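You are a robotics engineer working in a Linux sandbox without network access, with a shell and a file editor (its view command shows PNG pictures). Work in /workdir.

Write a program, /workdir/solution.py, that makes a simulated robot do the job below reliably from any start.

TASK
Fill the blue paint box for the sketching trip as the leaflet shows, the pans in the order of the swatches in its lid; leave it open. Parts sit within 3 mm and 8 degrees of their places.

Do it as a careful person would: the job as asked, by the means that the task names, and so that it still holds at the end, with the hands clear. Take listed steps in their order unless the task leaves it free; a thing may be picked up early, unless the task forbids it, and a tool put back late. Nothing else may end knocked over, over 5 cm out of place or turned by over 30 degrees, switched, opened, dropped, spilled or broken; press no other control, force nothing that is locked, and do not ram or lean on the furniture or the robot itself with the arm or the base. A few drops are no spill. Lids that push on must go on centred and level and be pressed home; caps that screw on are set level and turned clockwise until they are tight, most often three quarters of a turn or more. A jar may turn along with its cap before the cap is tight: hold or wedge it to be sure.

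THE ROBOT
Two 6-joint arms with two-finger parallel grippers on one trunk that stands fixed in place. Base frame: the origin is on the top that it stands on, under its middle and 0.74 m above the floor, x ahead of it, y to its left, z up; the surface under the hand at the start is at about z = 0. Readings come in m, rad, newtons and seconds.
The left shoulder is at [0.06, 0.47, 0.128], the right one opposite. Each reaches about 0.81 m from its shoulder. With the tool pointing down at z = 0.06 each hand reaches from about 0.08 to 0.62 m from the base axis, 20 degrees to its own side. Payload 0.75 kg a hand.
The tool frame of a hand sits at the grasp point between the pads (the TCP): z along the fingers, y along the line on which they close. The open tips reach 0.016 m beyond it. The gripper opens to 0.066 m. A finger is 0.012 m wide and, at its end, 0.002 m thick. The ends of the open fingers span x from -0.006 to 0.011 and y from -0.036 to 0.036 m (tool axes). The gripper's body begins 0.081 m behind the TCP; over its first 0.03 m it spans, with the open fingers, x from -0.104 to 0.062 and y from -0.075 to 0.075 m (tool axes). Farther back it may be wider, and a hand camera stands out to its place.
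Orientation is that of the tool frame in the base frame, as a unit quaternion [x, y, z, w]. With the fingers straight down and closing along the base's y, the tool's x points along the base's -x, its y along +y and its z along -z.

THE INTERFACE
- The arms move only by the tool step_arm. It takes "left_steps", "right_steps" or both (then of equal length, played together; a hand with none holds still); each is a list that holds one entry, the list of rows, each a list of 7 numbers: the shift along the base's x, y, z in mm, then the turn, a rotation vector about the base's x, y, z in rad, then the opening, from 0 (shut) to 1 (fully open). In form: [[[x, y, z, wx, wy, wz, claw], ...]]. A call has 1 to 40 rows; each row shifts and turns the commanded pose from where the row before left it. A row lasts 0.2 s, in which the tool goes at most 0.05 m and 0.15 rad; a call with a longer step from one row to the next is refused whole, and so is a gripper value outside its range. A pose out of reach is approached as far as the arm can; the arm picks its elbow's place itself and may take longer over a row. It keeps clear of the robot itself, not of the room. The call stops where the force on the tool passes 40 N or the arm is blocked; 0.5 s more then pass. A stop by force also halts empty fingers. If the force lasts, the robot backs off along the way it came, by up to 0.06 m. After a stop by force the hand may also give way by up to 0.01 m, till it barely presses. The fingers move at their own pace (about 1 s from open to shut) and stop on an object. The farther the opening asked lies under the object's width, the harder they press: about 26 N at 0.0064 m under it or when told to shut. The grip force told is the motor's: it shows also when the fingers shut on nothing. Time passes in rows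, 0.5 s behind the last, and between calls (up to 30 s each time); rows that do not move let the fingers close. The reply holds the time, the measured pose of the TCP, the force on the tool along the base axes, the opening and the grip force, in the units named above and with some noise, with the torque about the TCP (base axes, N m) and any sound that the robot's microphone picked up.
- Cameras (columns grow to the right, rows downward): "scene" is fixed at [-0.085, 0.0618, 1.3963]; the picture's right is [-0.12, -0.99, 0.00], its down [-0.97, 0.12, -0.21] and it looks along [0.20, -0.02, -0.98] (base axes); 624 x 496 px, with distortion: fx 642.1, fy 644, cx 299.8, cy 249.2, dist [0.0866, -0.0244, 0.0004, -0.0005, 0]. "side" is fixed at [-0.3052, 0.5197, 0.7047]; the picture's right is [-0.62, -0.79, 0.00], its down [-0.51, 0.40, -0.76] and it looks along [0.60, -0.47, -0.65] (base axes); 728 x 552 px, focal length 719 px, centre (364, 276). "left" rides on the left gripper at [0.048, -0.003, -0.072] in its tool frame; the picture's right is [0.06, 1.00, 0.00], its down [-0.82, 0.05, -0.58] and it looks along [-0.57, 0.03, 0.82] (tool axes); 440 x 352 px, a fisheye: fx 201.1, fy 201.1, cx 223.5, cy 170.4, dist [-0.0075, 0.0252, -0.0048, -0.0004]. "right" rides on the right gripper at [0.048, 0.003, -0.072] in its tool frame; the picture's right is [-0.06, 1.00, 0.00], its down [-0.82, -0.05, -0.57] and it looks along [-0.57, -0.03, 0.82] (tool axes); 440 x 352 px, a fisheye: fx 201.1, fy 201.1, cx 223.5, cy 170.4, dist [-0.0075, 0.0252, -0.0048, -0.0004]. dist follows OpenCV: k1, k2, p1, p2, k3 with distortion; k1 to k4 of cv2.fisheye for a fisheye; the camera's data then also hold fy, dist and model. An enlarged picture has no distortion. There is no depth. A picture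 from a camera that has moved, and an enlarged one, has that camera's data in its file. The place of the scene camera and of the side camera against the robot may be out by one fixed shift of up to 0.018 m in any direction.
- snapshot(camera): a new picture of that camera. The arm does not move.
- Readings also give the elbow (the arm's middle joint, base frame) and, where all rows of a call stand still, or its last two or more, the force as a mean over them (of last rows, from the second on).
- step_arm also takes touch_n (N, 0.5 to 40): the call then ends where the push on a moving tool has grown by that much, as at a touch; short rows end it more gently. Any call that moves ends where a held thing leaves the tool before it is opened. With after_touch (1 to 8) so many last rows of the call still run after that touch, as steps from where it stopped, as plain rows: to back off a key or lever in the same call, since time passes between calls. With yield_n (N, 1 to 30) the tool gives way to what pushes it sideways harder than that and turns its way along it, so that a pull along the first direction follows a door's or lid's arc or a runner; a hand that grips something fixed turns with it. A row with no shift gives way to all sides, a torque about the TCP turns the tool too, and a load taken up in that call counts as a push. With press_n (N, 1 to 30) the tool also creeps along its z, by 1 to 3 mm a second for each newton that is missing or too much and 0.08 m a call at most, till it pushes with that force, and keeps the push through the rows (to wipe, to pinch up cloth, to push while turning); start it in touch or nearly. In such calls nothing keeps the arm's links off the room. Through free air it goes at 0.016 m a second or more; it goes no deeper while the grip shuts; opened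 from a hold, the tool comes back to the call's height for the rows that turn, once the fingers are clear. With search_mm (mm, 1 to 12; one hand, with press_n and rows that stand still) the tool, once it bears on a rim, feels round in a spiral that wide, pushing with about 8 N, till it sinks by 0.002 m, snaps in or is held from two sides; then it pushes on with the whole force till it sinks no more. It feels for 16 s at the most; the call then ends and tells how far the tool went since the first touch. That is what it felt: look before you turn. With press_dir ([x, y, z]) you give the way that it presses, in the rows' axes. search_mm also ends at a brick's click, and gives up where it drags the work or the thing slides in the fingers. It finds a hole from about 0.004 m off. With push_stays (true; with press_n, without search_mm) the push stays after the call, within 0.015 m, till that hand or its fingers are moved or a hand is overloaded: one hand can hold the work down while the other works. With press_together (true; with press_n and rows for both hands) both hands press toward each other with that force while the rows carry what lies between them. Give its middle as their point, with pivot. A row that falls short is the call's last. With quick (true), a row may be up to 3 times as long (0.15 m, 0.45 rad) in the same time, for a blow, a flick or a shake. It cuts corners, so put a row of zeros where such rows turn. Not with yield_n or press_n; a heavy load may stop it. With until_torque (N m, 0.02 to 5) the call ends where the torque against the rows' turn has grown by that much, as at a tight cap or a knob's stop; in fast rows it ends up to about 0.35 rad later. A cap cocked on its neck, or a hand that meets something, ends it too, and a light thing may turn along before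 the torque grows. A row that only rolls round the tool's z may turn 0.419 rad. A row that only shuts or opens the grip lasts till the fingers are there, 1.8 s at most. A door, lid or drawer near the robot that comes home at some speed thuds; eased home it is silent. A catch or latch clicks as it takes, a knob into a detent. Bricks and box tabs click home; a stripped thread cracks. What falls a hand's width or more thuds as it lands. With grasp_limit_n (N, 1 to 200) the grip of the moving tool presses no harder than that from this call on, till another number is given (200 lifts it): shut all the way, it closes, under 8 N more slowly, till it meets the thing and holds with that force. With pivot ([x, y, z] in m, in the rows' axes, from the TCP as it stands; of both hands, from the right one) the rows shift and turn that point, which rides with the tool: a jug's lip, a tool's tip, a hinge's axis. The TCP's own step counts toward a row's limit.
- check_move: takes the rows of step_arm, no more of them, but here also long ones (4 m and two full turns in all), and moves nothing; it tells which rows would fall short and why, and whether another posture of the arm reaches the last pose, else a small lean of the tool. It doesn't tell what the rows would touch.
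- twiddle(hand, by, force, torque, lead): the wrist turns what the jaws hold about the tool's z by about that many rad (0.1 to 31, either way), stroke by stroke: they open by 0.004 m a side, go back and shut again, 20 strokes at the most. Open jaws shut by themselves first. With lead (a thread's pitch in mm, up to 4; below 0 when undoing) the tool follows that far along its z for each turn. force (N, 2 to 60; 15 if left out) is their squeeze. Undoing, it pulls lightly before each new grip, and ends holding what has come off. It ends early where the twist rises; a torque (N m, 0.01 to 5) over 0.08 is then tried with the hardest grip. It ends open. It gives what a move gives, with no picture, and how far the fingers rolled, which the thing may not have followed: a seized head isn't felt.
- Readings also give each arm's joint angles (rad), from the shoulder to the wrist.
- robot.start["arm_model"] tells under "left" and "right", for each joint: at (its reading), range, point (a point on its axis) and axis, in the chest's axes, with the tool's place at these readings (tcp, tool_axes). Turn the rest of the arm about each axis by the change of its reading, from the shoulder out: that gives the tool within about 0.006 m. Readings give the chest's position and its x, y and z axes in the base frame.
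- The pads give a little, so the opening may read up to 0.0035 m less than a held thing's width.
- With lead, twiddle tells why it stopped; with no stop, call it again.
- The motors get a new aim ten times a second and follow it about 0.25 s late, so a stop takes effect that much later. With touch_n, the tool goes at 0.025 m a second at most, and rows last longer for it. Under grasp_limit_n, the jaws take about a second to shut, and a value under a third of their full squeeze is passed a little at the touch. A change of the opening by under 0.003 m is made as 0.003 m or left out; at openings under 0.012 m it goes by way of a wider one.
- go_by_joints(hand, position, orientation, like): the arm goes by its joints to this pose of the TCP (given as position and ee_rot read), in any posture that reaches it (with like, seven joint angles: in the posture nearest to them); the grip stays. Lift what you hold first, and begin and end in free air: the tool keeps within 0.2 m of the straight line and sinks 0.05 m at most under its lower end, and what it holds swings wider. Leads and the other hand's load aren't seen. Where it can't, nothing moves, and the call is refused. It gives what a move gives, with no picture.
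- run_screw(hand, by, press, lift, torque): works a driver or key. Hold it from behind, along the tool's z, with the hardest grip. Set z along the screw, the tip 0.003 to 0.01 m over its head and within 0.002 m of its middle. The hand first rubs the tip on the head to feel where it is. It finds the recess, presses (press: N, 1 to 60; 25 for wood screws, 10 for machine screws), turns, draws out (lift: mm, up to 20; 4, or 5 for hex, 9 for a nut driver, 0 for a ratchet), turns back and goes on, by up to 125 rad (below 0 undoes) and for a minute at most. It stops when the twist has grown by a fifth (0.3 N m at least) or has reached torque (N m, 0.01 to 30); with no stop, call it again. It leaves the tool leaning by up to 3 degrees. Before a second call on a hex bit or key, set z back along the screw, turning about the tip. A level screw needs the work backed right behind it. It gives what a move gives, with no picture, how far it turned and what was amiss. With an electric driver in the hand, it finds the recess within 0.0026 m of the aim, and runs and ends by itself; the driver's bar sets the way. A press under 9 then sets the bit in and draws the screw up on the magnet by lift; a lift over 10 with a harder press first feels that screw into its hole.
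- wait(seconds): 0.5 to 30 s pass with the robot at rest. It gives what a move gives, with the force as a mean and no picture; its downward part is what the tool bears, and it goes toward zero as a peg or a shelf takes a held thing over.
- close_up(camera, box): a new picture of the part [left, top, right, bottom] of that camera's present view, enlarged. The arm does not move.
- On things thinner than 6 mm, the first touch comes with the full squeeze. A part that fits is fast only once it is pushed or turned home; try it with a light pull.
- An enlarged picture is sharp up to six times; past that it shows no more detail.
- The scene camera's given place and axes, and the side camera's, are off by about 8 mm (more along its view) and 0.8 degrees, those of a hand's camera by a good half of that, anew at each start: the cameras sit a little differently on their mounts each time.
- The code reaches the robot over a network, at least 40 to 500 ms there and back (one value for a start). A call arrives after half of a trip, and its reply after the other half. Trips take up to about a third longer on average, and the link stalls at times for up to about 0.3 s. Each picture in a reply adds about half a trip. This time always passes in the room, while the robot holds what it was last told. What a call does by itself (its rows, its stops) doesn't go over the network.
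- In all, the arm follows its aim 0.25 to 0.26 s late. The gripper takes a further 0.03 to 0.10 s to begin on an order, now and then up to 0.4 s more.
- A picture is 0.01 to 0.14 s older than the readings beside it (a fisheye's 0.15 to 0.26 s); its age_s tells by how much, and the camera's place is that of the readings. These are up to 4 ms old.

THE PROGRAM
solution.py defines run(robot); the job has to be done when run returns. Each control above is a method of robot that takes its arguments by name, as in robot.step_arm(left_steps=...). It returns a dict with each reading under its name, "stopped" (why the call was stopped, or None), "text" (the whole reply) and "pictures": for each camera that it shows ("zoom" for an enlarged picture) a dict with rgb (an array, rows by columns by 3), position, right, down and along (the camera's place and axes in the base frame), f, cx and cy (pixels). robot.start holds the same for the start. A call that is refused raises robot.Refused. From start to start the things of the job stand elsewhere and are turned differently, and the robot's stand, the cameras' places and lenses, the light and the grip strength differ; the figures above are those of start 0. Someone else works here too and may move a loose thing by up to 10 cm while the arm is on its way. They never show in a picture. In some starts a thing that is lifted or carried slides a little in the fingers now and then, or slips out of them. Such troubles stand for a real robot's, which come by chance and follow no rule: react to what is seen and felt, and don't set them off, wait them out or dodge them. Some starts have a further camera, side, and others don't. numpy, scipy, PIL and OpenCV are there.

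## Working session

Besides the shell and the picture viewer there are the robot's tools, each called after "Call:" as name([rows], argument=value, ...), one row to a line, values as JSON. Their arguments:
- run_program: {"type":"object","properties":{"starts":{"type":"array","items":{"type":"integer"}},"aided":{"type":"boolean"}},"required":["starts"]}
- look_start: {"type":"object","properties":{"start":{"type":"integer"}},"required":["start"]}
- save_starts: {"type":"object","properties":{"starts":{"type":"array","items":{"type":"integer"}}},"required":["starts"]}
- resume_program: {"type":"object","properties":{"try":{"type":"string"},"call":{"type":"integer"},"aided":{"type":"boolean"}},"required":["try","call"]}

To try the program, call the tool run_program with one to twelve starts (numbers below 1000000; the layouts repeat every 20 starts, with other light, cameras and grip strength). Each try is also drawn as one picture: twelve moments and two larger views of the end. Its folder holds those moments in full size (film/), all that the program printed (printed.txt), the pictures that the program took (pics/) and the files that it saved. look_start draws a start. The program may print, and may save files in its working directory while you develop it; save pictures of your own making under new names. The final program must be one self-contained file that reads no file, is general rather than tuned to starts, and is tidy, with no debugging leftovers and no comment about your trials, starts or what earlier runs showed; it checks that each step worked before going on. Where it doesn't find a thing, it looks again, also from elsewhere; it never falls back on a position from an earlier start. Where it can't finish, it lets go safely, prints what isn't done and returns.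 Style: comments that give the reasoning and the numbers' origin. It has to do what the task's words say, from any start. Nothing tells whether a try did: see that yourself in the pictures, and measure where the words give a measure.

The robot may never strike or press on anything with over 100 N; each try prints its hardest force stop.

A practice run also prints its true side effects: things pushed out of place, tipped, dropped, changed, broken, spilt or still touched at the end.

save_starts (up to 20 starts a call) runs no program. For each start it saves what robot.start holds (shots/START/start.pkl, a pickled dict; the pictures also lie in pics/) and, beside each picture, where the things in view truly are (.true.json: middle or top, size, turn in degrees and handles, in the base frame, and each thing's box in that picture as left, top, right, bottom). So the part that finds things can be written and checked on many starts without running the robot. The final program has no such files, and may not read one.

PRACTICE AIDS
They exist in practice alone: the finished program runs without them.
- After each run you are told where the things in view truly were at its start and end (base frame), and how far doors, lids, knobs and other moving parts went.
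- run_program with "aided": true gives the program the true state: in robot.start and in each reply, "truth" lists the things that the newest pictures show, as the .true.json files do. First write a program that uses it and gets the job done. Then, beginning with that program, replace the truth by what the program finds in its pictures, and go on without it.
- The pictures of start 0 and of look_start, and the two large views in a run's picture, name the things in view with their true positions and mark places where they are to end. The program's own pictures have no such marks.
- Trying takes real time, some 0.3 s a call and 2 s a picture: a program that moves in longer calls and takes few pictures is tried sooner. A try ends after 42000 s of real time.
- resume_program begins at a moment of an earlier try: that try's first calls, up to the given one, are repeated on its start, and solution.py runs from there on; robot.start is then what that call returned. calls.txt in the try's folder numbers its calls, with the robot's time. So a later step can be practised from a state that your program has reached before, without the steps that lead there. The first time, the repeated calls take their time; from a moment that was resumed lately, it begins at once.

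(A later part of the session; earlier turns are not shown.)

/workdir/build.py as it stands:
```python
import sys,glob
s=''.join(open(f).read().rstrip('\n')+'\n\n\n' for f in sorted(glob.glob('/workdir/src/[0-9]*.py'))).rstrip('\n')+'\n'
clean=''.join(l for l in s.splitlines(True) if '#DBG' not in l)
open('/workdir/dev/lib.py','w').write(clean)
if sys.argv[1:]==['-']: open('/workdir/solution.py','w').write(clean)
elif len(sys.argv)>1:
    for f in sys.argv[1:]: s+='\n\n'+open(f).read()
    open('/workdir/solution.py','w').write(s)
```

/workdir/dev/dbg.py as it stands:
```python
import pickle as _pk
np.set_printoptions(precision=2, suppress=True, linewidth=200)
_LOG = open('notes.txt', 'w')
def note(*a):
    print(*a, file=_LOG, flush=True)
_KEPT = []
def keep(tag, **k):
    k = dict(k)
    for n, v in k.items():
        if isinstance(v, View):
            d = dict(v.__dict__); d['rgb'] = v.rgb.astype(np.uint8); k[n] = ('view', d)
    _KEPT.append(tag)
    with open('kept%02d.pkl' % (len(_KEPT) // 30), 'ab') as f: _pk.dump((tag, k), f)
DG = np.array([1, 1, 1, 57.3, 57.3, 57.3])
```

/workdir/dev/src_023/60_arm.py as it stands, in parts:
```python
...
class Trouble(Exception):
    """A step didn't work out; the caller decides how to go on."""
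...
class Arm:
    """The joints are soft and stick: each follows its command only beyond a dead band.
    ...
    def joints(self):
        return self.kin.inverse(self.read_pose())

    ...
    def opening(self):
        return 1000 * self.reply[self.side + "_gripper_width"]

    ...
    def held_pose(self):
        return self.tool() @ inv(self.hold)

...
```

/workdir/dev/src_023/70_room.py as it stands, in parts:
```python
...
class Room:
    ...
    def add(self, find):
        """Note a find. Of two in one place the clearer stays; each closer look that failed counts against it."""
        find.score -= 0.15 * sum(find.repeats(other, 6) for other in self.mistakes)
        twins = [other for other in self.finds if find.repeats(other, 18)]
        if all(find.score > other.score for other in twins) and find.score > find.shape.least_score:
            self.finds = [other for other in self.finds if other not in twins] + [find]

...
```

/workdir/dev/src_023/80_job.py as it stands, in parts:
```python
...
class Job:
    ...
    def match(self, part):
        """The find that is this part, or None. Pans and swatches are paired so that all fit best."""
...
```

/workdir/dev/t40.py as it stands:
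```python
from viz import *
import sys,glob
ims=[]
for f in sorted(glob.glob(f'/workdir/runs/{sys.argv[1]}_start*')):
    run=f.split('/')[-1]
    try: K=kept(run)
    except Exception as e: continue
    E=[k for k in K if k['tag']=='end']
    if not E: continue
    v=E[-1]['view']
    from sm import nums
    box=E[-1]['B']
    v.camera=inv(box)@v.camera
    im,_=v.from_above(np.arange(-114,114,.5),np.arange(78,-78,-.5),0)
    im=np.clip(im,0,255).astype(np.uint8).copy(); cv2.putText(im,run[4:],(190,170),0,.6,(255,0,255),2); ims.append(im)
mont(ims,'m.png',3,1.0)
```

Call:
run_program(starts=[32,33,34,35,36,37,58,39,45,51,40,41])

```text
start 32: the program ran to its end; ended at 870 s after 614 calls; force stops 0; side effects: none; picture: runs/023_start32/film.png
truly, at the start (base frame, m): blue paint box middle [0.31, 0.06, 0.008], turned -90.0 degrees; large yellow paint pan middle [0.183, 0.091, 0.006], turned -149.0 degrees; large orange paint pan middle [0.368, 0.392, 0.006], turned 34.0 degrees; large red paint pan middle [0.222, 0.223, 0.006], turned 73.0 degrees; large pink paint pan middle [0.371, 0.281, 0.006], turned -9.0 degrees; large purple paint pan middle [0.324, 0.317, 0.006], turned -9.0 degrees; large blue paint pan middle [0.234, 0.285, 0.006], turned -166.0 degrees; large teal paint pan middle [0.147, 0.304, 0.006], turned 6.0 degrees; large green paint pan middle [0.313, 0.377, 0.006], turned 167.0 degrees; large beige paint pan middle [0.189, 0.031, 0.006], turned 16.0 degrees; large brown paint pan middle [0.184, 0.395, 0.006], turned -122.0 degrees; large grey paint pan middle [0.449, 0.431, 0.006], turned 59.0 degrees; large black paint pan middle [0.418, 0.205, 0.006], turned -68.0 degrees; little water cup middle [0.174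, -0.221, 0.011], turned -42.0 degrees; little water cup middle [0.349, -0.264, 0.011], turned 94.0 degrees; blotting block middle [0.449, -0.144, 0.01], turned 57.0 degrees
truly, at the end (base frame, m): blue paint box middle [0.309, 0.06, 0.008], turned -89.0 degrees; large yellow paint pan middle [0.357, 0.151, 0.018], turned 91.0 degrees; large orange paint pan middle [0.357, 0.127, 0.018], turned -89.0 degrees; large red paint pan middle [0.358, 0.104, 0.018], turned -89.0 degrees; large pink paint pan middle [0.359, 0.08, 0.018], turned 91.0 degrees; large purple paint pan middle [0.359, 0.056, 0.018], turned 91.0 degrees; large blue paint pan middle [0.36, 0.032, 0.018], turned 91.0 degrees; large teal paint pan middle [0.309, 0.15, 0.018], turned -89.0 degrees; large green paint pan middle [0.31, 0.126, 0.018], turned -89.0 degrees; large beige paint pan middle [0.31, 0.102, 0.018], turned -89.0 degrees; large brown paint pan middle [0.311, 0.079, 0.018], turned 91.0 degrees; large grey paint pan middle [0.311, 0.055, 0.018], turned -89.0 degrees; large black paint pan middle [0.312, 0.031, 0.018], turned 91.0 degrees; little water cup middle [0.315, -0.02, 0.017], turned -73.0 degrees; little water cup middle [0.359, -0.019, 0.017], turned 5.0 degrees; blotting block middle [0.263, 0.005, 0.018], turned -89.0 degrees
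The paint box is filled.

start 33: the program ran to its end; ended at 1267 s after 642 calls; force stops 0; side effects: none; picture: runs/023_start33/film.png
truly, at the start (base frame, m): blue paint box middle [0.183, -0.033, 0.008], turned -103.0 degrees; large yellow paint pan middle [0.139, 0.27, 0.006], turned -106.0 degrees; large orange paint pan middle [0.172, 0.153, 0.006], turned -130.0 degrees; large red paint pan middle [0.359, 0.095, 0.006], turned 140.0 degrees; large pink paint pan middle [0.314, 0.277, 0.006], turned 20.0 degrees; large purple paint pan middle [0.361, 0.366, 0.006], turned 66.0 degrees; large blue paint pan middle [0.061, 0.304, 0.006], turned 158.0 degrees; large teal paint pan middle [0.106, 0.173, 0.006], turned 164.0 degrees; large green paint pan middle [0.276, 0.38, 0.006], turned -41.0 degrees; large beige paint pan middle [0.258, 0.249, 0.006], turned 99.0 degrees; large brown paint pan middle [0.042, 0.248, 0.006], turned -69.0 degrees; large grey paint pan middle [0.366, 0.175, 0.006], turned -101.0 degrees; large black paint pan middle [0.246, 0.135, 0.006], turned 7.0 degrees; little water cup middle [0.027, -0.21, 0.011], turned -7.0 degrees; little water cup middle [0.009, -0.285, 0.011], turned 127.0 degrees; blotting block middle [0.264, -0.356, 0.01], turned 110.0 degrees
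truly, at the end (base frame, m): blue paint box middle [0.182, -0.033, 0.008], turned -102.0 degrees; large yellow paint pan middle [0.25, 0.044, 0.018], turned 78.0 degrees; large orange paint pan middle [0.245, 0.021, 0.018], turned 78.0 degrees; large red paint pan middle [0.239, -0.003, 0.018], turned -102.0 degrees; large pink paint pan middle [0.234, -0.026, 0.018], turned -102.0 degrees; large purple paint pan middle [0.229, -0.049, 0.018], turned -102.0 degrees; large blue paint pan middle [0.224, -0.073, 0.018], turned -102.0 degrees; large teal paint pan middle [0.203, 0.055, 0.018], turned -102.0 degrees; large green paint pan middle [0.198, 0.031, 0.018], turned 78.0 degrees; large beige paint pan middle [0.193, 0.007, 0.018], turned -102.0 degrees; large brown paint pan middle [0.188, -0.016, 0.018], turned 78.0 degrees; large grey paint pan middle [0.183, -0.04, 0.018], turned 78.0 degrees; large black paint pan middle [0.178, -0.063, 0.018], turned 78.0 degrees; little water cup middle [0.169, -0.112, 0.017], turned -57.0 degrees; little water cup middle [0.212, -0.122, 0.017], turned 26.0 degrees; blotting block middle [0.123, -0.076, 0.018], turned 78.0 degrees
The paint box is filled.

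start 34: the program ran to its end; ended at 916 s after 597 calls; force stops 0; side effects: none; picture: runs/023_start34/film.png
truly, at the start (base frame, m): blue paint box middle [0.213, -0.006, 0.008], turned -88.0 degrees; large yellow paint pan middle [0.194, 0.384, 0.006], turned 51.0 degrees; large orange paint pan middle [0.084, 0.01, 0.006], turned -12.0 degrees; large red paint pan middle [0.34, 0.123, 0.006], turned -99.0 degrees; large pink paint pan middle [0.37, 0.195, 0.006], turned 34.0 degrees; large purple paint pan middle [0.199, 0.236, 0.006], turned -12.0 degrees; large blue paint pan middle [0.221, 0.155, 0.006], turned 153.0 degrees; large teal paint pan middle [0.072, 0.092, 0.006], turned -122.0 degrees; large green paint pan middle [0.323, 0.255, 0.006], turned -175.0 degrees; large beige paint pan middle [0.319, 0.206, 0.006], turned -121.0 degrees; large brown paint pan middle [0.064, 0.274, 0.006], turned -1.0 degrees; large grey paint pan middle [0.401, 0.382, 0.006], turned 151.0 degrees; large black paint pan middle [0.164, 0.313, 0.006], turned 157.0 degrees; little water cup middle [-0.03, -0.2, 0.011], turned -71.0 degrees; little water cup middle [0.346, -0.238, 0.011], turned -71.0 degrees; blotting block middle [-0.016, -0.106, 0.01], turned 43.0 degrees
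truly, at the end (base frame, m): blue paint box middle [0.213, -0.002, 0.008], turned -88.0 degrees; large yellow paint pan middle [0.26, 0.089, 0.018], turned -88.0 degrees; large orange paint pan middle [0.261, 0.065, 0.018], turned -88.0 degrees; large red paint pan middle [0.262, 0.041, 0.018], turned 92.0 degrees; large pink paint pan middle [0.262, 0.017, 0.018], turned -88.0 degrees; large purple paint pan middle [0.263, -0.006, 0.018], turned 92.0 degrees; large blue paint pan middle [0.264, -0.031, 0.018], turned -88.0 degrees; large teal paint pan middle [0.212, 0.088, 0.018], turned 92.0 degrees; large green paint pan middle [0.213, 0.064, 0.018], turned 92.0 degrees; large beige paint pan middle [0.213, 0.04, 0.018], turned 92.0 degrees; large brown paint pan middle [0.215, 0.016, 0.018], turned -88.0 degrees; large grey paint pan middle [0.215, -0.008, 0.018], turned 92.0 degrees; large black paint pan middle [0.216, -0.032, 0.018], turned 92.0 degrees; little water cup middle [0.22, -0.082, 0.017], turned -101.0 degrees; little water cup middle [0.264, -0.081, 0.017], turned -161.0 degrees; blotting block middle [0.167, -0.058, 0.018], turned -89.0 degrees
The paint box is filled.

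start 35: the program ran to its end; ended at 927 s after 620 calls; force stops 0; side effects: none; picture: runs/023_start35/film.png
truly, at the start (base frame, m): blue paint box middle [0.211, -0.021, 0.008], turned -87.0 degrees; large yellow paint pan middle [0.425, 0.274, 0.006], turned 97.0 degrees; large orange paint pan middle [0.187, 0.15, 0.006], turned -58.0 degrees; large red paint pan middle [0.369, 0.381, 0.006], turned -69.0 degrees; large pink paint pan middle [0.149, 0.285, 0.006], turned -34.0 degrees; large purple paint pan middle [0.11, 0.172, 0.006], turned 6.0 degrees; large blue paint pan middle [0.32, 0.329, 0.006], turned -128.0 degrees; large teal paint pan middle [-0.029, 0.19, 0.006], turned 169.0 degrees; large green paint pan middle [0.161, 0.353, 0.006], turned 13.0 degrees; large beige paint pan middle [0.09, 0.027, 0.006], turned -74.0 degrees; large brown paint pan middle [0.4, 0.139, 0.006], turned -10.0 degrees; large grey paint pan middle [0.357, 0.212, 0.006], turned 77.0 degrees; large black paint pan middle [0.313, 0.15, 0.006], turned 168.0 degrees; little water cup middle [0.358, -0.199, 0.011], turned -171.0 degrees; little water cup middle [0.064, -0.11, 0.011], turned 131.0 degrees; blotting block middle [0.137, -0.281, 0.01], turned 2.0 degrees
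truly, at the end (base frame, m): blue paint box middle [0.21, -0.022, 0.008], turned -86.0 degrees; large yellow paint pan middle [0.254, 0.072, 0.018], turned -86.0 degrees; large orange paint pan middle [0.256, 0.047, 0.018], turned 93.0 degrees; large red paint pan middle [0.257, 0.024, 0.018], turned 94.0 degrees; large pink paint pan middle [0.259, 0.0, 0.018], turned -87.0 degrees; large purple paint pan middle [0.26, -0.024, 0.018], turned -87.0 degrees; large blue paint pan middle [0.262, -0.048, 0.018], turned 94.0 degrees; large teal paint pan middle [0.206, 0.069, 0.018], turned -86.0 degrees; large green paint pan middle [0.208, 0.045, 0.018], turned -86.0 degrees; large beige paint pan middle [0.209, 0.02, 0.018], turned -87.0 degrees; large brown paint pan middle [0.211, -0.003, 0.018], turned 94.0 degrees; large grey paint pan middle [0.212, -0.027, 0.018], turned -86.0 degrees; large black paint pan middle [0.214, -0.051, 0.018], turned -87.0 degrees; little water cup middle [0.263, -0.098, 0.017], turned 103.0 degrees; little water cup middle [0.218, -0.101, 0.017], turned 137.0 degrees; blotting block middle [0.166, -0.079, 0.018], turned 93.0 degrees
paint pan 10: it isn't where it was seen
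The paint box is filled.

start 36: the program ran to its end; ended at 944 s after 593 calls; force stops 0; side effects: none; picture: runs/023_start36/film.png
truly, at the start (base frame, m): blue paint box middle [0.288, -0.041, 0.008], turned -95.0 degrees; large yellow paint pan middle [0.356, 0.25, 0.006], turned -8.0 degrees; large orange paint pan middle [0.283, 0.367, 0.006], turned -177.0 degrees; large red paint pan middle [0.404, 0.385, 0.006], turned 12.0 degrees; large pink paint pan middle [0.38, 0.123, 0.006], turned -15.0 degrees; large purple paint pan middle [0.252, 0.219, 0.006], turned 112.0 degrees; large blue paint pan middle [0.212, 0.38, 0.006], turned 115.0 degrees; large teal paint pan middle [0.335, 0.158, 0.006], turned 91.0 degrees; large green paint pan middle [0.231, 0.128, 0.006], turned -42.0 degrees; large beige paint pan middle [0.451, 0.248, 0.006], turned 138.0 degrees; large brown paint pan middle [0.12, 0.317, 0.006], turned -95.0 degrees; large grey paint pan middle [0.281, 0.271, 0.006], turned 30.0 degrees; large black paint pan middle [0.431, 0.187, 0.006], turned 124.0 degrees; little water cup middle [0.479, -0.366, 0.011], turned 162.0 degrees; little water cup middle [0.224, -0.392, 0.011], turned 60.0 degrees; blotting block middle [0.403, -0.214, 0.01], turned 68.0 degrees
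truly, at the end (base frame, m): blue paint box middle [0.287, -0.038, 0.008], turned -95.0 degrees; large yellow paint pan middle [0.345, 0.047, 0.018], turned 84.0 degrees; large orange paint pan middle [0.343, 0.023, 0.018], turned 85.0 degrees; large red paint pan middle [0.341, 0.0, 0.018], turned -95.0 degrees; large pink paint pan middle [0.339, -0.025, 0.018], turned -95.0 degrees; large purple paint pan middle [0.337, -0.048, 0.018], turned -95.0 degrees; large blue paint pan middle [0.335, -0.073, 0.018], turned -95.0 degrees; large teal paint pan middle [0.298, 0.052, 0.018], turned -95.0 degrees; large green paint pan middle [0.295, 0.028, 0.018], turned 85.0 degrees; large beige paint pan middle [0.293, 0.003, 0.018], turned -95.0 degrees; large brown paint pan middle [0.291, -0.021, 0.018], turned 85.0 degrees; large grey paint pan middle [0.289, -0.044, 0.018], turned 85.0 degrees; large black paint pan middle [0.286, -0.068, 0.018], turned -95.0 degrees; little water cup middle [0.328, -0.122, 0.017], turned 71.0 degrees; little water cup middle [0.285, -0.118, 0.017], turned -35.0 degrees; blotting block middle [0.235, -0.088, 0.018], turned 85.0 degrees
The paint box is filled.

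start 37: the program ran to its end; ended at 896 s after 601 calls; force stops 0; side effects: none; picture: runs/023_start37/film.png
truly, at the start (base frame, m): blue paint box middle [0.231, -0.045, 0.008], turned -91.0 degrees; large yellow paint pan middle [0.389, 0.198, 0.006], turned -17.0 degrees; large orange paint pan middle [0.435, 0.337, 0.006], turned 132.0 degrees; large red paint pan middle [0.136, 0.202, 0.006], turned 149.0 degrees; large pink paint pan middle [0.255, 0.23, 0.006], turned -116.0 degrees; large purple paint pan middle [0.289, 0.375, 0.006], turned 92.0 degrees; large blue paint pan middle [0.336, 0.253, 0.006], turned 130.0 degrees; large teal paint pan middle [0.485, 0.293, 0.006], turned 14.0 degrees; large green paint pan middle [0.271, 0.307, 0.006], turned 143.0 degrees; large beige paint pan middle [0.191, 0.106, 0.006], turned 85.0 degrees; large brown paint pan middle [0.444, 0.145, 0.006], turned 2.0 degrees; large grey paint pan middle [0.347, 0.143, 0.006], turned -48.0 degrees; large black paint pan middle [0.338, 0.319, 0.006], turned -52.0 degrees; little water cup middle [0.256, -0.399, 0.011], turned -106.0 degrees; little water cup middle [0.409, -0.395, 0.011], turned 171.0 degrees; blotting block middle [0.454, -0.308, 0.01], turned 149.0 degrees
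truly, at the end (base frame, m): blue paint box middle [0.232, -0.045, 0.008], turned -90.0 degrees; large yellow paint pan middle [0.282, 0.045, 0.018], turned 90.0 degrees; large orange paint pan middle [0.283, 0.021, 0.018], turned -90.0 degrees; large red paint pan middle [0.282, -0.003, 0.018], turned -90.0 degrees; large pink paint pan middle [0.282, -0.027, 0.018], turned 90.0 degrees; large purple paint pan middle [0.282, -0.051, 0.018], turned 90.0 degrees; large blue paint pan middle [0.283, -0.075, 0.018], turned -90.0 degrees; large teal paint pan middle [0.235, 0.045, 0.018], turned -90.0 degrees; large green paint pan middle [0.234, 0.021, 0.018], turned 90.0 degrees; large beige paint pan middle [0.234, -0.003, 0.018], turned 90.0 degrees; large brown paint pan middle [0.234, -0.027, 0.018], turned -90.0 degrees; large grey paint pan middle [0.235, -0.051, 0.018], turned -90.0 degrees; large black paint pan middle [0.235, -0.075, 0.018], turned -90.0 degrees; little water cup middle [0.237, -0.126, 0.017], turned -135.0 degrees; little water cup middle [0.281, -0.125, 0.017], turned 81.0 degrees; blotting block middle [0.185, -0.099, 0.018], turned 90.0 degrees
The paint box is filled.

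start 58: the program ran to its end; ended at 1011 s after 587 calls; force stops 0; side effects: none; picture: runs/023_start58/film.png
truly, at the start (base frame, m): blue paint box middle [0.309, -0.054, 0.008], turned -93.0 degrees; large yellow paint pan middle [0.27, 0.194, 0.006], turned 116.0 degrees; large orange paint pan middle [0.466, 0.079, 0.006], turned -93.0 degrees; large red paint pan middle [0.324, 0.173, 0.006], turned -73.0 degrees; large pink paint pan middle [0.412, 0.216, 0.006], turned 152.0 degrees; large purple paint pan middle [0.174, -0.033, 0.006], turned 94.0 degrees; large blue paint pan middle [0.484, 0.12, 0.006], turned -117.0 degrees; large teal paint pan middle [0.39, 0.284, 0.006], turned -63.0 degrees; large green paint pan middle [0.289, 0.347, 0.006], turned 163.0 degrees; large beige paint pan middle [0.474, 0.214, 0.006], turned -56.0 degrees; large brown paint pan middle [0.196, 0.125, 0.006], turned 41.0 degrees; large grey paint pan middle [0.128, 0.238, 0.006], turned 19.0 degrees; large black paint pan middle [0.53, 0.253, 0.006], turned -80.0 degrees; little water cup middle [0.516, -0.4, 0.011], turned 63.0 degrees; little water cup middle [0.441, -0.281, 0.011], turned -161.0 degrees; blotting block middle [0.264, -0.403, 0.01], turned -126.0 degrees
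truly, at the end (base frame, m): blue paint box middle [0.308, -0.051, 0.008], turned -94.0 degrees; large yellow paint pan middle [0.364, 0.035, 0.018], turned -94.0 degrees; large orange paint pan middle [0.362, 0.011, 0.018], turned -94.0 degrees; large red paint pan middle [0.361, -0.013, 0.018], turned -94.0 degrees; large pink paint pan middle [0.36, -0.037, 0.018], turned -94.0 degrees; large purple paint pan middle [0.358, -0.061, 0.018], turned -93.0 degrees; large blue paint pan middle [0.356, -0.084, 0.018], turned -94.0 degrees; large teal paint pan middle [0.317, 0.039, 0.018], turned 86.0 degrees; large green paint pan middle [0.314, 0.015, 0.018], turned -94.0 degrees; large beige paint pan middle [0.313, -0.009, 0.018], turned 86.0 degrees; large brown paint pan middle [0.312, -0.033, 0.018], turned 86.0 degrees; large grey paint pan middle [0.31, -0.057, 0.018], turned 86.0 degrees; large black paint pan middle [0.309, -0.082, 0.018], turned -94.0 degrees; little water cup middle [0.351, -0.134, 0.017], turned -25.0 degrees; little water cup middle [0.306, -0.131, 0.017], turned 162.0 degrees; blotting block middle [0.257, -0.102, 0.018], turned 86.0 degrees
The paint box is filled.

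start 39: the program ran to its end; ended at 1005 s after 648 calls; force stops 0; side effects: none; picture: runs/023_start39/film.png
truly, at the start (base frame, m): blue paint box middle [0.26, 0.01, 0.008], turned -90.0 degrees; large yellow paint pan middle [0.141, 0.273, 0.006], turned 79.0 degrees; large orange paint pan middle [0.368, 0.197, 0.006], turned -79.0 degrees; large red paint pan middle [0.068, 0.234, 0.006], turned -165.0 degrees; large pink paint pan middle [0.231, 0.239, 0.006], turned 117.0 degrees; large purple paint pan middle [0.243, 0.305, 0.006], turned -157.0 degrees; large blue paint pan middle [0.426, 0.234, 0.006], turned 73.0 degrees; large teal paint pan middle [0.17, 0.178, 0.006], turned 117.0 degrees; large green paint pan middle [0.135, 0.026, 0.006], turned -24.0 degrees; large beige paint pan middle [0.17, 0.321, 0.006], turned 140.0 degrees; large brown paint pan middle [0.32, 0.198, 0.006], turned -4.0 degrees; large grey paint pan middle [0.376, 0.304, 0.006], turned -161.0 degrees; large black paint pan middle [0.125, 0.134, 0.006], turned 89.0 degrees; little water cup middle [0.389, -0.149, 0.011], turned -176.0 degrees; little water cup middle [0.405, -0.23, 0.011], turned 54.0 degrees; blotting block middle [0.125, -0.114, 0.01], turned -171.0 degrees
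truly, at the end (base frame, m): blue paint box middle [0.259, 0.009, 0.008], turned -90.0 degrees; large yellow paint pan middle [0.309, 0.1, 0.018], turned -90.0 degrees; large orange paint pan middle [0.308, 0.076, 0.018], turned 90.0 degrees; large red paint pan middle [0.308, 0.052, 0.018], turned 90.0 degrees; large pink paint pan middle [0.309, 0.027, 0.018], turned -90.0 degrees; large purple paint pan middle [0.309, 0.004, 0.018], turned 90.0 degrees; large blue paint pan middle [0.309, -0.02, 0.018], turned 90.0 degrees; large teal paint pan middle [0.261, 0.1, 0.018], turned -90.0 degrees; large green paint pan middle [0.261, 0.076, 0.018], turned 90.0 degrees; large beige paint pan middle [0.261, 0.052, 0.018], turned 90.0 degrees; large brown paint pan middle [0.261, 0.028, 0.018], turned 90.0 degrees; large grey paint pan middle [0.261, 0.004, 0.018], turned 90.0 degrees; large black paint pan middle [0.261, -0.02, 0.018], turned 90.0 degrees; little water cup middle [0.263, -0.071, 0.017], turned 154.0 degrees; little water cup middle [0.308, -0.07, 0.017], turned -36.0 degrees; blotting block middle [0.211, -0.045, 0.018], turned -90.0 degrees
The paint box is filled.

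start 45: the program ran to its end; ended at 926 s after 608 calls; force stops 0; side effects: none; picture: runs/023_start45/film.png
truly, at the start (base frame, m): blue paint box middle [0.26, 0.01, 0.008], turned -90.0 degrees; large yellow paint pan middle [0.102, 0.286, 0.006], turned 145.0 degrees; large orange paint pan middle [0.245, 0.227, 0.006], turned -74.0 degrees; large red paint pan middle [0.299, 0.389, 0.006], turned 36.0 degrees; large pink paint pan middle [0.359, 0.205, 0.006], turned 141.0 degrees; large purple paint pan middle [0.143, -0.025, 0.006], turned -12.0 degrees; large blue paint pan middle [0.06, 0.067, 0.006], turned 6.0 degrees; large teal paint pan middle [0.223, 0.36, 0.006], turned 5.0 degrees; large green paint pan middle [0.297, 0.26, 0.006], turned 167.0 degrees; large beige paint pan middle [0.456, 0.167, 0.006], turned -21.0 degrees; large brown paint pan middle [0.214, 0.311, 0.006], turned -159.0 degrees; large grey paint pan middle [0.268, 0.173, 0.006], turned 158.0 degrees; large black paint pan middle [0.108, 0.083, 0.006], turned 140.0 degrees; little water cup middle [0.289, -0.345, 0.011], turned 0.0 degrees; little water cup middle [0.108, -0.102, 0.011], turned 95.0 degrees; blotting block middle [0.341, -0.147, 0.01], turned -102.0 degrees
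truly, at the end (base frame, m): blue paint box middle [0.26, 0.011, 0.008], turned -90.0 degrees; large yellow paint pan middle [0.31, 0.101, 0.018], turned -90.0 degrees; large orange paint pan middle [0.31, 0.077, 0.018], turned 90.0 degrees; large red paint pan middle [0.31, 0.053, 0.018], turned -90.0 degrees; large pink paint pan middle [0.31, 0.029, 0.018], turned -90.0 degrees; large purple paint pan middle [0.31, 0.005, 0.018], turned 90.0 degrees; large blue paint pan middle [0.31, -0.019, 0.018], turned 90.0 degrees; large teal paint pan middle [0.262, 0.101, 0.018], turned -90.0 degrees; large green paint pan middle [0.262, 0.077, 0.018], turned -90.0 degrees; large beige paint pan middle [0.262, 0.053, 0.018], turned 90.0 degrees; large brown paint pan middle [0.262, 0.029, 0.018], turned 90.0 degrees; large grey paint pan middle [0.262, 0.005, 0.018], turned -90.0 degrees; large black paint pan middle [0.262, -0.019, 0.018], turned -90.0 degrees; little water cup middle [0.308, -0.069, 0.017], turned -91.0 degrees; little water cup middle [0.264, -0.07, 0.017], turned 66.0 degrees; blotting block middle [0.213, -0.043, 0.018], turned -90.0 degrees
The paint box is filled.

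start 51: the program ran to its end; ended at 917 s after 607 calls; force stops 0; side effects: none; picture: runs/023_start51/film.png
truly, at the start (base frame, m): blue paint box middle [0.31, 0.06, 0.008], turned -90.0 degrees; large yellow paint pan middle [0.253, 0.333, 0.006], turned 174.0 degrees; large orange paint pan middle [0.333, 0.248, 0.006], turned 103.0 degrees; large red paint pan middle [0.475, 0.259, 0.006], turned -93.0 degrees; large pink paint pan middle [0.25, 0.283, 0.006], turned -49.0 degrees; large purple paint pan middle [0.181, 0.156, 0.006], turned 65.0 degrees; large blue paint pan middle [0.333, 0.375, 0.006], turned -27.0 degrees; large teal paint pan middle [0.128, 0.202, 0.006], turned 111.0 degrees; large green paint pan middle [0.468, 0.38, 0.006], turned -25.0 degrees; large beige paint pan middle [0.249, 0.215, 0.006], turned 179.0 degrees; large brown paint pan middle [0.473, 0.187, 0.006], turned 159.0 degrees; large grey paint pan middle [0.4, 0.249, 0.006], turned 81.0 degrees; large black paint pan middle [0.426, 0.206, 0.006], turned -7.0 degrees; little water cup middle [0.506, -0.221, 0.011], turned 91.0 degrees; little water cup middle [0.251, -0.272, 0.011], turned 5.0 degrees; blotting block middle [0.227, -0.096, 0.01], turned 98.0 degrees
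truly, at the end (base frame, m): blue paint box middle [0.308, 0.063, 0.008], turned -89.0 degrees; large yellow paint pan middle [0.356, 0.154, 0.018], turned -89.0 degrees; large orange paint pan middle [0.357, 0.129, 0.018], turned -90.0 degrees; large red paint pan middle [0.357, 0.106, 0.018], turned 91.0 degrees; large pink paint pan middle [0.358, 0.082, 0.018], turned 91.0 degrees; large purple paint pan middle [0.358, 0.058, 0.018], turned -89.0 degrees; large blue paint pan middle [0.359, 0.034, 0.018], turned 91.0 degrees; large teal paint pan middle [0.308, 0.153, 0.018], turned -89.0 degrees; large green paint pan middle [0.309, 0.129, 0.018], turned 91.0 degrees; large beige paint pan middle [0.309, 0.105, 0.018], turned 91.0 degrees; large brown paint pan middle [0.31, 0.081, 0.018], turned -89.0 degrees; large grey paint pan middle [0.31, 0.057, 0.018], turned -89.0 degrees; large black paint pan middle [0.311, 0.033, 0.018], turned 91.0 degrees; little water cup middle [0.358, -0.017, 0.017], turned 3.0 degrees; little water cup middle [0.314, -0.018, 0.017], turned -24.0 degrees; blotting block middle [0.262, 0.008, 0.018], turned -89.0 degrees
The paint box is filled.

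start 40: the program ran to its end; ended at 1100 s after 606 calls; force stops 0; side effects: none; picture: runs/023_start40/film.png
truly, at the start (base frame, m): blue paint box middle [0.314, -0.035, 0.008], turned -89.0 degrees; large yellow paint pan middle [0.189, 0.063, 0.006], turned 73.0 degrees; large orange paint pan middle [0.147, 0.331, 0.006], turned 47.0 degrees; large red paint pan middle [0.251, 0.278, 0.006], turned 68.0 degrees; large pink paint pan middle [0.085, 0.253, 0.006], turned -174.0 degrees; large purple paint pan middle [0.363, 0.329, 0.006], turned 67.0 degrees; large blue paint pan middle [0.368, 0.249, 0.006], turned -129.0 degrees; large teal paint pan middle [0.278, 0.156, 0.006], turned 118.0 degrees; large green paint pan middle [0.279, 0.221, 0.006], turned 80.0 degrees; large beige paint pan middle [0.058, 0.138, 0.006], turned 64.0 degrees; large brown paint pan middle [0.464, 0.144, 0.006], turned -142.0 degrees; large grey paint pan middle [0.413, 0.291, 0.006], turned -94.0 degrees; large black paint pan middle [0.392, 0.146, 0.006], turned 129.0 degrees; little water cup middle [0.146, -0.07, 0.011], turned 39.0 degrees; little water cup middle [0.43, -0.362, 0.011], turned 175.0 degrees; blotting block middle [0.216, -0.277, 0.01], turned -99.0 degrees
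truly, at the end (base frame, m): blue paint box middle [0.315, -0.035, 0.008], turned -90.0 degrees; large yellow paint pan middle [0.364, 0.055, 0.018], turned -89.0 degrees; large orange paint pan middle [0.365, 0.031, 0.018], turned -90.0 degrees; large red paint pan middle [0.364, 0.007, 0.018], turned -90.0 degrees; large pink paint pan middle [0.365, -0.017, 0.018], turned -90.0 degrees; large purple paint pan middle [0.365, -0.041, 0.018], turned 90.0 degrees; large blue paint pan middle [0.365, -0.065, 0.018], turned -90.0 degrees; large teal paint pan middle [0.317, 0.055, 0.018], turned -90.0 degrees; large green paint pan middle [0.317, 0.031, 0.018], turned -90.0 degrees; large beige paint pan middle [0.317, 0.007, 0.018], turned -90.0 degrees; large brown paint pan middle [0.317, -0.017, 0.018], turned 90.0 degrees; large grey paint pan middle [0.317, -0.041, 0.018], turned -90.0 degrees; large black paint pan middle [0.317, -0.065, 0.018], turned -90.0 degrees; little water cup middle [0.319, -0.116, 0.017], turned 9.0 degrees; little water cup middle [0.364, -0.114, 0.017], turned 84.0 degrees; blotting block middle [0.268, -0.089, 0.018], turned 90.0 degrees
The paint box is filled.

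start 41: the program ran to its end; ended at 1099 s after 672 calls; force stops 0; side effects: none; picture: runs/023_start41/film.png
truly, at the start (base frame, m): blue paint box middle [0.26, 0.01, 0.008], turned -90.0 degrees; large yellow paint pan middle [0.327, 0.333, 0.006], turned -136.0 degrees; large orange paint pan middle [0.25, 0.341, 0.006], turned 18.0 degrees; large red paint pan middle [0.229, 0.405, 0.006], turned 113.0 degrees; large pink paint pan middle [0.318, 0.193, 0.006], turned -74.0 degrees; large purple paint pan middle [0.107, 0.153, 0.006], turned 1.0 degrees; large blue paint pan middle [0.176, 0.376, 0.006], turned -157.0 degrees; large teal paint pan middle [0.273, 0.259, 0.006], turned 37.0 degrees; large green paint pan middle [0.124, 0.054, 0.006], turned 149.0 degrees; large beige paint pan middle [0.409, 0.16, 0.006], turned -15.0 degrees; large brown paint pan middle [0.434, 0.223, 0.006], turned -83.0 degrees; large grey paint pan middle [0.451, 0.303, 0.006], turned -38.0 degrees; large black paint pan middle [0.171, 0.17, 0.006], turned 59.0 degrees; little water cup middle [0.254, -0.298, 0.011], turned 44.0 degrees; little water cup middle [0.339, -0.258, 0.011], turned -120.0 degrees; blotting block middle [0.043, -0.227, 0.01], turned -108.0 degrees
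truly, at the end (base frame, m): blue paint box middle [0.259, 0.011, 0.008], turned -90.0 degrees; large yellow paint pan middle [0.31, 0.101, 0.018], turned 90.0 degrees; large orange paint pan middle [0.31, 0.077, 0.018], turned -90.0 degrees; large red paint pan middle [0.31, 0.053, 0.018], turned -90.0 degrees; large pink paint pan middle [0.31, 0.029, 0.018], turned 90.0 degrees; large purple paint pan middle [0.31, 0.005, 0.018], turned -90.0 degrees; large blue paint pan middle [0.31, -0.019, 0.018], turned -90.0 degrees; large teal paint pan middle [0.262, 0.101, 0.018], turned -90.0 degrees; large green paint pan middle [0.262, 0.077, 0.018], turned 90.0 degrees; large beige paint pan middle [0.261, 0.053, 0.018], turned 89.0 degrees; large brown paint pan middle [0.261, 0.029, 0.018], turned 90.0 degrees; large grey paint pan middle [0.262, 0.006, 0.018], turned -90.0 degrees; large black paint pan middle [0.262, -0.019, 0.018], turned -90.0 degrees; little water cup middle [0.308, -0.069, 0.017], turned -45.0 degrees; little water cup middle [0.264, -0.069, 0.017], turned -150.0 degrees; blotting block middle [0.211, -0.043, 0.018], turned -90.0 degrees
The paint box is filled.
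```

```bash
cd /workdir/dev
python3 t57.py 023 | cut -c1-200 | tail -70; grep -h "in place \(pen\|brush\)" ../runs/023*/notes.txt | awk '{printf "%s/%s ",$4,$5}'; echo; grep -c "^\(paint\|water\|blot\|eraser\|pen\|brush\)" ../runs/023*/notes.txt | sed 's/.*start//' | tr '\n' ' '; grep -h "colours" ../runs/023*/notes.txt | awk '{print $2}' | sort -g | awk '{a[NR]=$1} END{print a[1],a[5],a[int(NR/2)],a[NR-5],a[NR]}'; python3 t40.py 023
```

```text
paint 144 / 149 slides [ 0 82 30 14 23] ok by slides [0, 78, 30, 13] push [0.4 1.1 3.8]
water 24 / 24 slides [ 0 22  2] ok by slides [0, 22, 2, 0] push [0.3 0.4 2.4]
blotting 12 / 14 slides [0 9 1 2 2] ok by slides [0, 9, 1, 2] push [0.4 1.  1.3]
eraser 12 / 12 slides [0 7 4 1] ok by slides [0, 7, 4, 1] push [1.8 2.8 3.1]
pen 12 / 12 slides [ 0 12] ok by slides [0, 12, 0, 0] push [0. 0. 0.]
brush 12 / 12 slides [ 0 12] ok by slides [0, 12, 0, 0] push [0. 0. 0.]
0.95/-1.75 1.0/-2.0 0.95/-1.75 1.0/-2.0 0.96/-1.0 1.0/-0.75 0.96/-1.0 1.0/-0.75 0.94/-1.5 1.0/-2.25 0.94/-1.5 1.0/-2.25 0.95/-1.75 1.0/-1.75 0.95/-1.75 1.0/-1.75 0.97/-1.5 1.0/-2.0 0.96/-1.5 1.0/-2.0 0.94/-0.5 1.0/-1.5 0.94/-0.5 1.0/-1.5 0.96/-1.0 1.0/-2.0 0.95/-1.0 1.0/-2.0 0.95/-2.0 1.0/-1.75 0.96/-2.0 1.0/-1.75 0.96/-1.25 1.0/-2.0 0.96/-1.25 1.0/-2.0 0.96/-0.75 1.0/-1.0 0.96/-0.75 1.0/-1.0 0.95/-1.0 1.0/-2.25 0.95/-1.0 1.0/-2.0 0.94/-1.75 1.0/-2.0 0.94/-1.75 1.0/-2.0 
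32/notes.txt:19 33/notes.txt:20 34/notes.txt:18 35/notes.txt:20 36/notes.txt:18 37/notes.txt:18 39/notes.txt:20 40/notes.txt:18 41/notes.txt:20 45/notes.txt:19 51/notes.txt:19 58/notes.txt:18 0.0 0.0 0.05881049 0.16319346 0.16957167
```

View /workdir/dev/m.png

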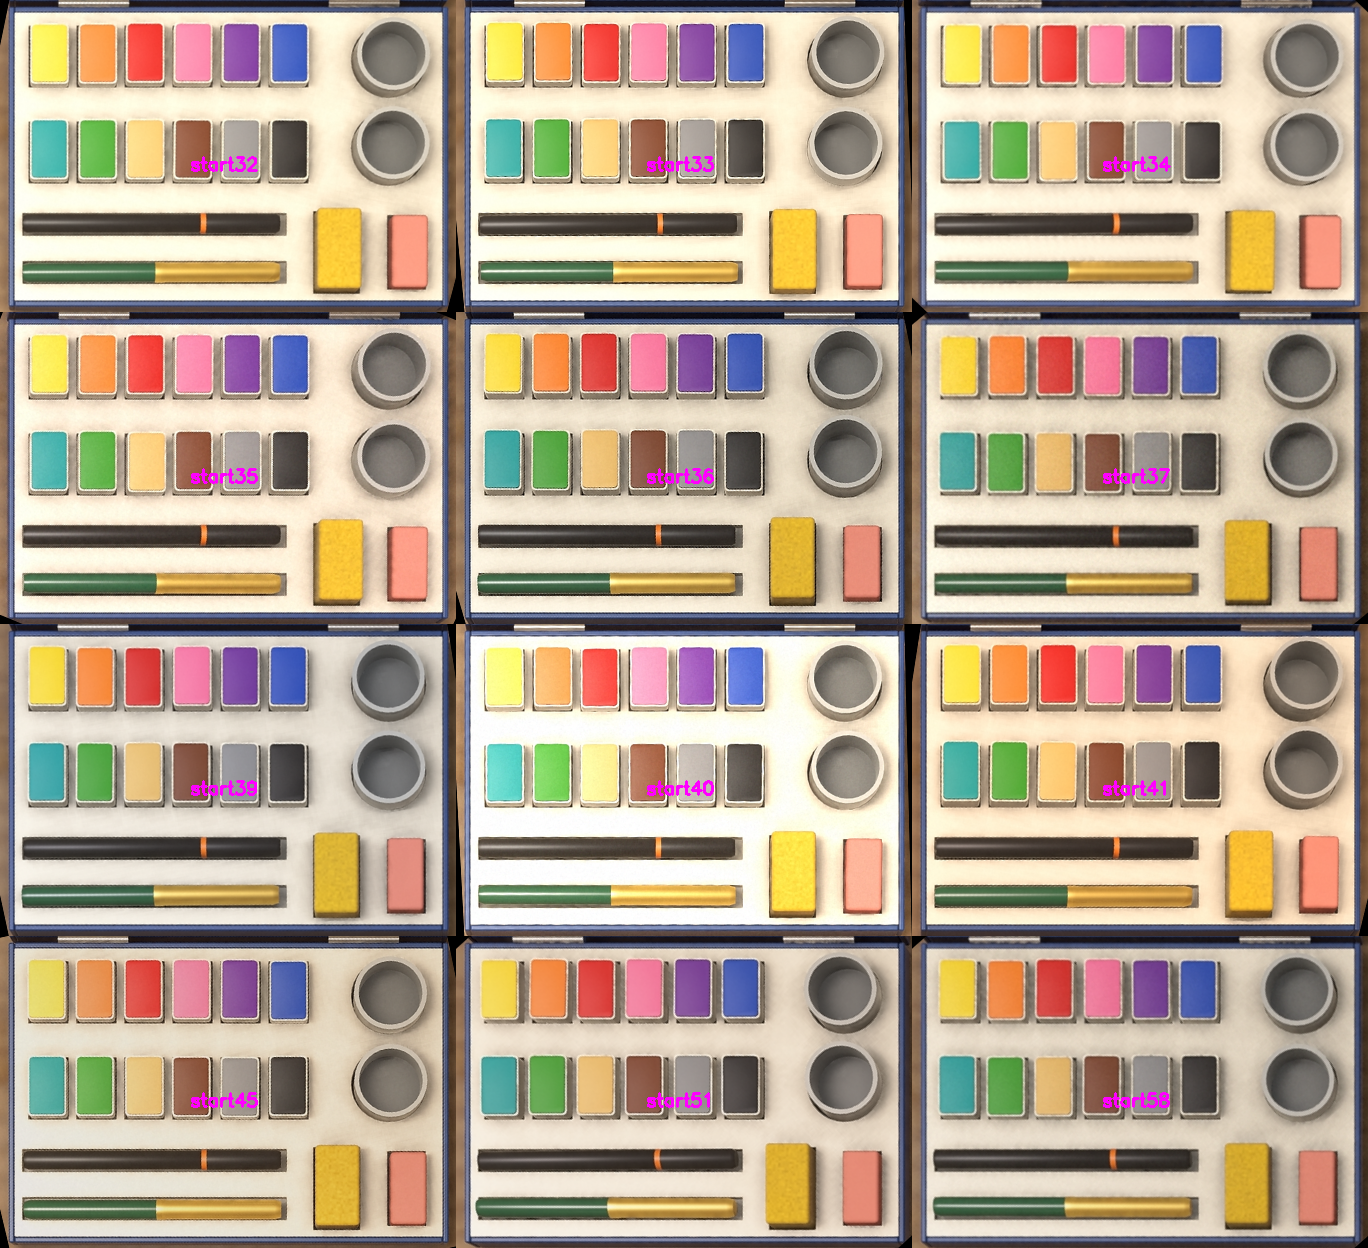

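```bash
cd /workdir; grep -h "" runs/0*/printed.txt | grep -i "slip\|left the\|leaves\|missed\|seen in" | cut -c1-220 | sort | uniq -c | sort -rn | head; for f in $(grep -li "slip\|left the\|no longer" runs/0*/printed.txt); do d=$(dirname $f); echo $d; grep -i -B4 -A2 "TROUBLE.*\(slip\|left the\|no longer\)" $d/notes.txt | cut -c1-170; done | head -60; python3 - <<'E'
import glob,re,numpy as np
for f in sorted(glob.glob('/workdir/runs/02[1-9]_start*/notes.txt')):
    L=open(f).read().split('\n')
    for i,l in enumerate(L):
        if re.match(r'(paint|water|blott|eraser|pen|brush)',l): name=l
        m=re.match(r'\s+hold ([\d.]+) (\d+) \[(.*)\]',l)
        if m and 'way' in L[i-1]:
            v=np.array(m[3].split(),float)
            if abs(v[:3]).max()>3 or abs(v[3:]).max()>5: print(f.split('/')[3],name,m[1],v,L[i-2][:12])
E
```

```text
      1 water cup 2: it isn't seen in the fingers
      1 water cup 1: it isn't seen in its pocket
      1 pen: the fingers missed it
      1 paint pan 9: the left arm was stopped: stopped in row 3 (left hand): the held thing left the tool; the commanded pose is now the measured one
      1 paint pan 1: the left arm was stopped: stopped in row 4 (left hand): the held thing left the tool; the commanded pose is now the measured one
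      1 eraser: it isn't seen in its pocket
      1 brush: it isn't seen in the fingers
runs/014_start1
   take miss [-1.24  0.61 -2.04]
   take miss [ 0.8  -0.11 -0.04]
   grip 29.4
   way 1.0 0 (-1, 1)
TROUBLE the left arm was stopped: stopped in row 3 (left hand): the held thing left the tool; the commanded pose is now the measured one
   at [446.28 143.83  23.51] 9.299999999999999 624.7
find_box 1.0 877 [293.67  -2.32  16.99   0.     0.    -1.57]
runs/016_start6
   grip 29.1
   way 0.95 0 (-1, 1)
   hold 0.92 83 [ 0.65 -0.29 -2.78 -0.6  -3.99 -0.15] 29.1
   box 1.0 517 [-0.2  -0.24 -0.09 -0.   -0.01 -0.02]
TROUBLE the left arm was stopped: stopped in row 4 (left hand): the held thing left the tool; the commanded pose is now the measured one
   at [327.67  26.73  29.38] 0.0 176.9
paint pan 1
022_start24 paint pan 2 1.0 [ 0.02  0.15 -3.07  0.52 -0.98 -0.29]    grip 29.1
022_start24 paint pan 6 0.97 [ 0.21  0.34 -3.16 -0.25  0.69 -0.4 ]    grip 29.1
022_start26 paint pan 12 0.94 [ 0.45  0.16 -3.23  0.36 -1.66  0.17]    grip 29.1
022_start26 blotting block 0.83 [-0.09 -0.15 -3.42 -0.61  2.12 -0.12]    grip 34.6
```

```bash
cd /workdir; cat > dev/exp_drop.py <<'E'
# practice harness: the program itself lets go of each part once on its way, to test recovery
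ATTEMPTS = 5
_rng = np.random.default_rng(); _S = dict(part=None, done=set(), n=0, at=None)
_send, _grip, _bring = Arm.send, Arm.grip, Job.bring
def bring(self, part):
    _S['part'] = part; return _bring(self, part)
def grip(self, shape, T):
    _S['at'] = None; _grip(self, shape, T); _S['n'] = 0
    if _S['part'] not in _S['done']: _S['at'] = 1 if _rng.random() < .65 else 2
def send(self, rows, **o):
    _S['n'] += 1
    if self.held and _S['n'] == _S['at']:
        _S['done'].add(_S['part']); _S['at'] = None
        k = int(_rng.integers(min(2, len(rows) - 1), len(rows))); w = (self.opening() + 9) / 66
        R = [[*map(float, r), 0.0 if i < k else w] for i, r in enumerate((list(rows) + [np.zeros(6)] * 2)[:k + 2])]
        for f in range(0, len(R), 40): self.reply = self.robot.step_arm(**{self.side + "_steps": [R[f:f + 40]]})
        self.reply = self.robot.step_arm(**{self.side + "_steps": [[[0] * 7]]})
        self.settled = False
        note("DROP", k, len(rows), self.held_pose()[:3, 3])
        try: self.reply = self.robot.go_by_joints(hand=self.side, position=self.reply[self.side + '_position'], orientation=self.reply[self.side + '_ee_rot'])
        except self.robot.Refused as e: note("refused", e)
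        self.way, self.goal = np.ones(6), self.joints()
        raise Trouble("dropped for practice")
    return _send(self, rows, **o)
Arm.send, Arm.grip, Job.bring = send, grip, bring
import builtins
def print(s):
    if not s.split(':')[0][-1].isdigit() and s.split(':')[0] not in ('pen', 'brush', 'eraser', 'blotting block'): builtins.print(s)
E
python3 build.py dev/dbg.py dev/exp_drop.py
```

```text
(no output)
```

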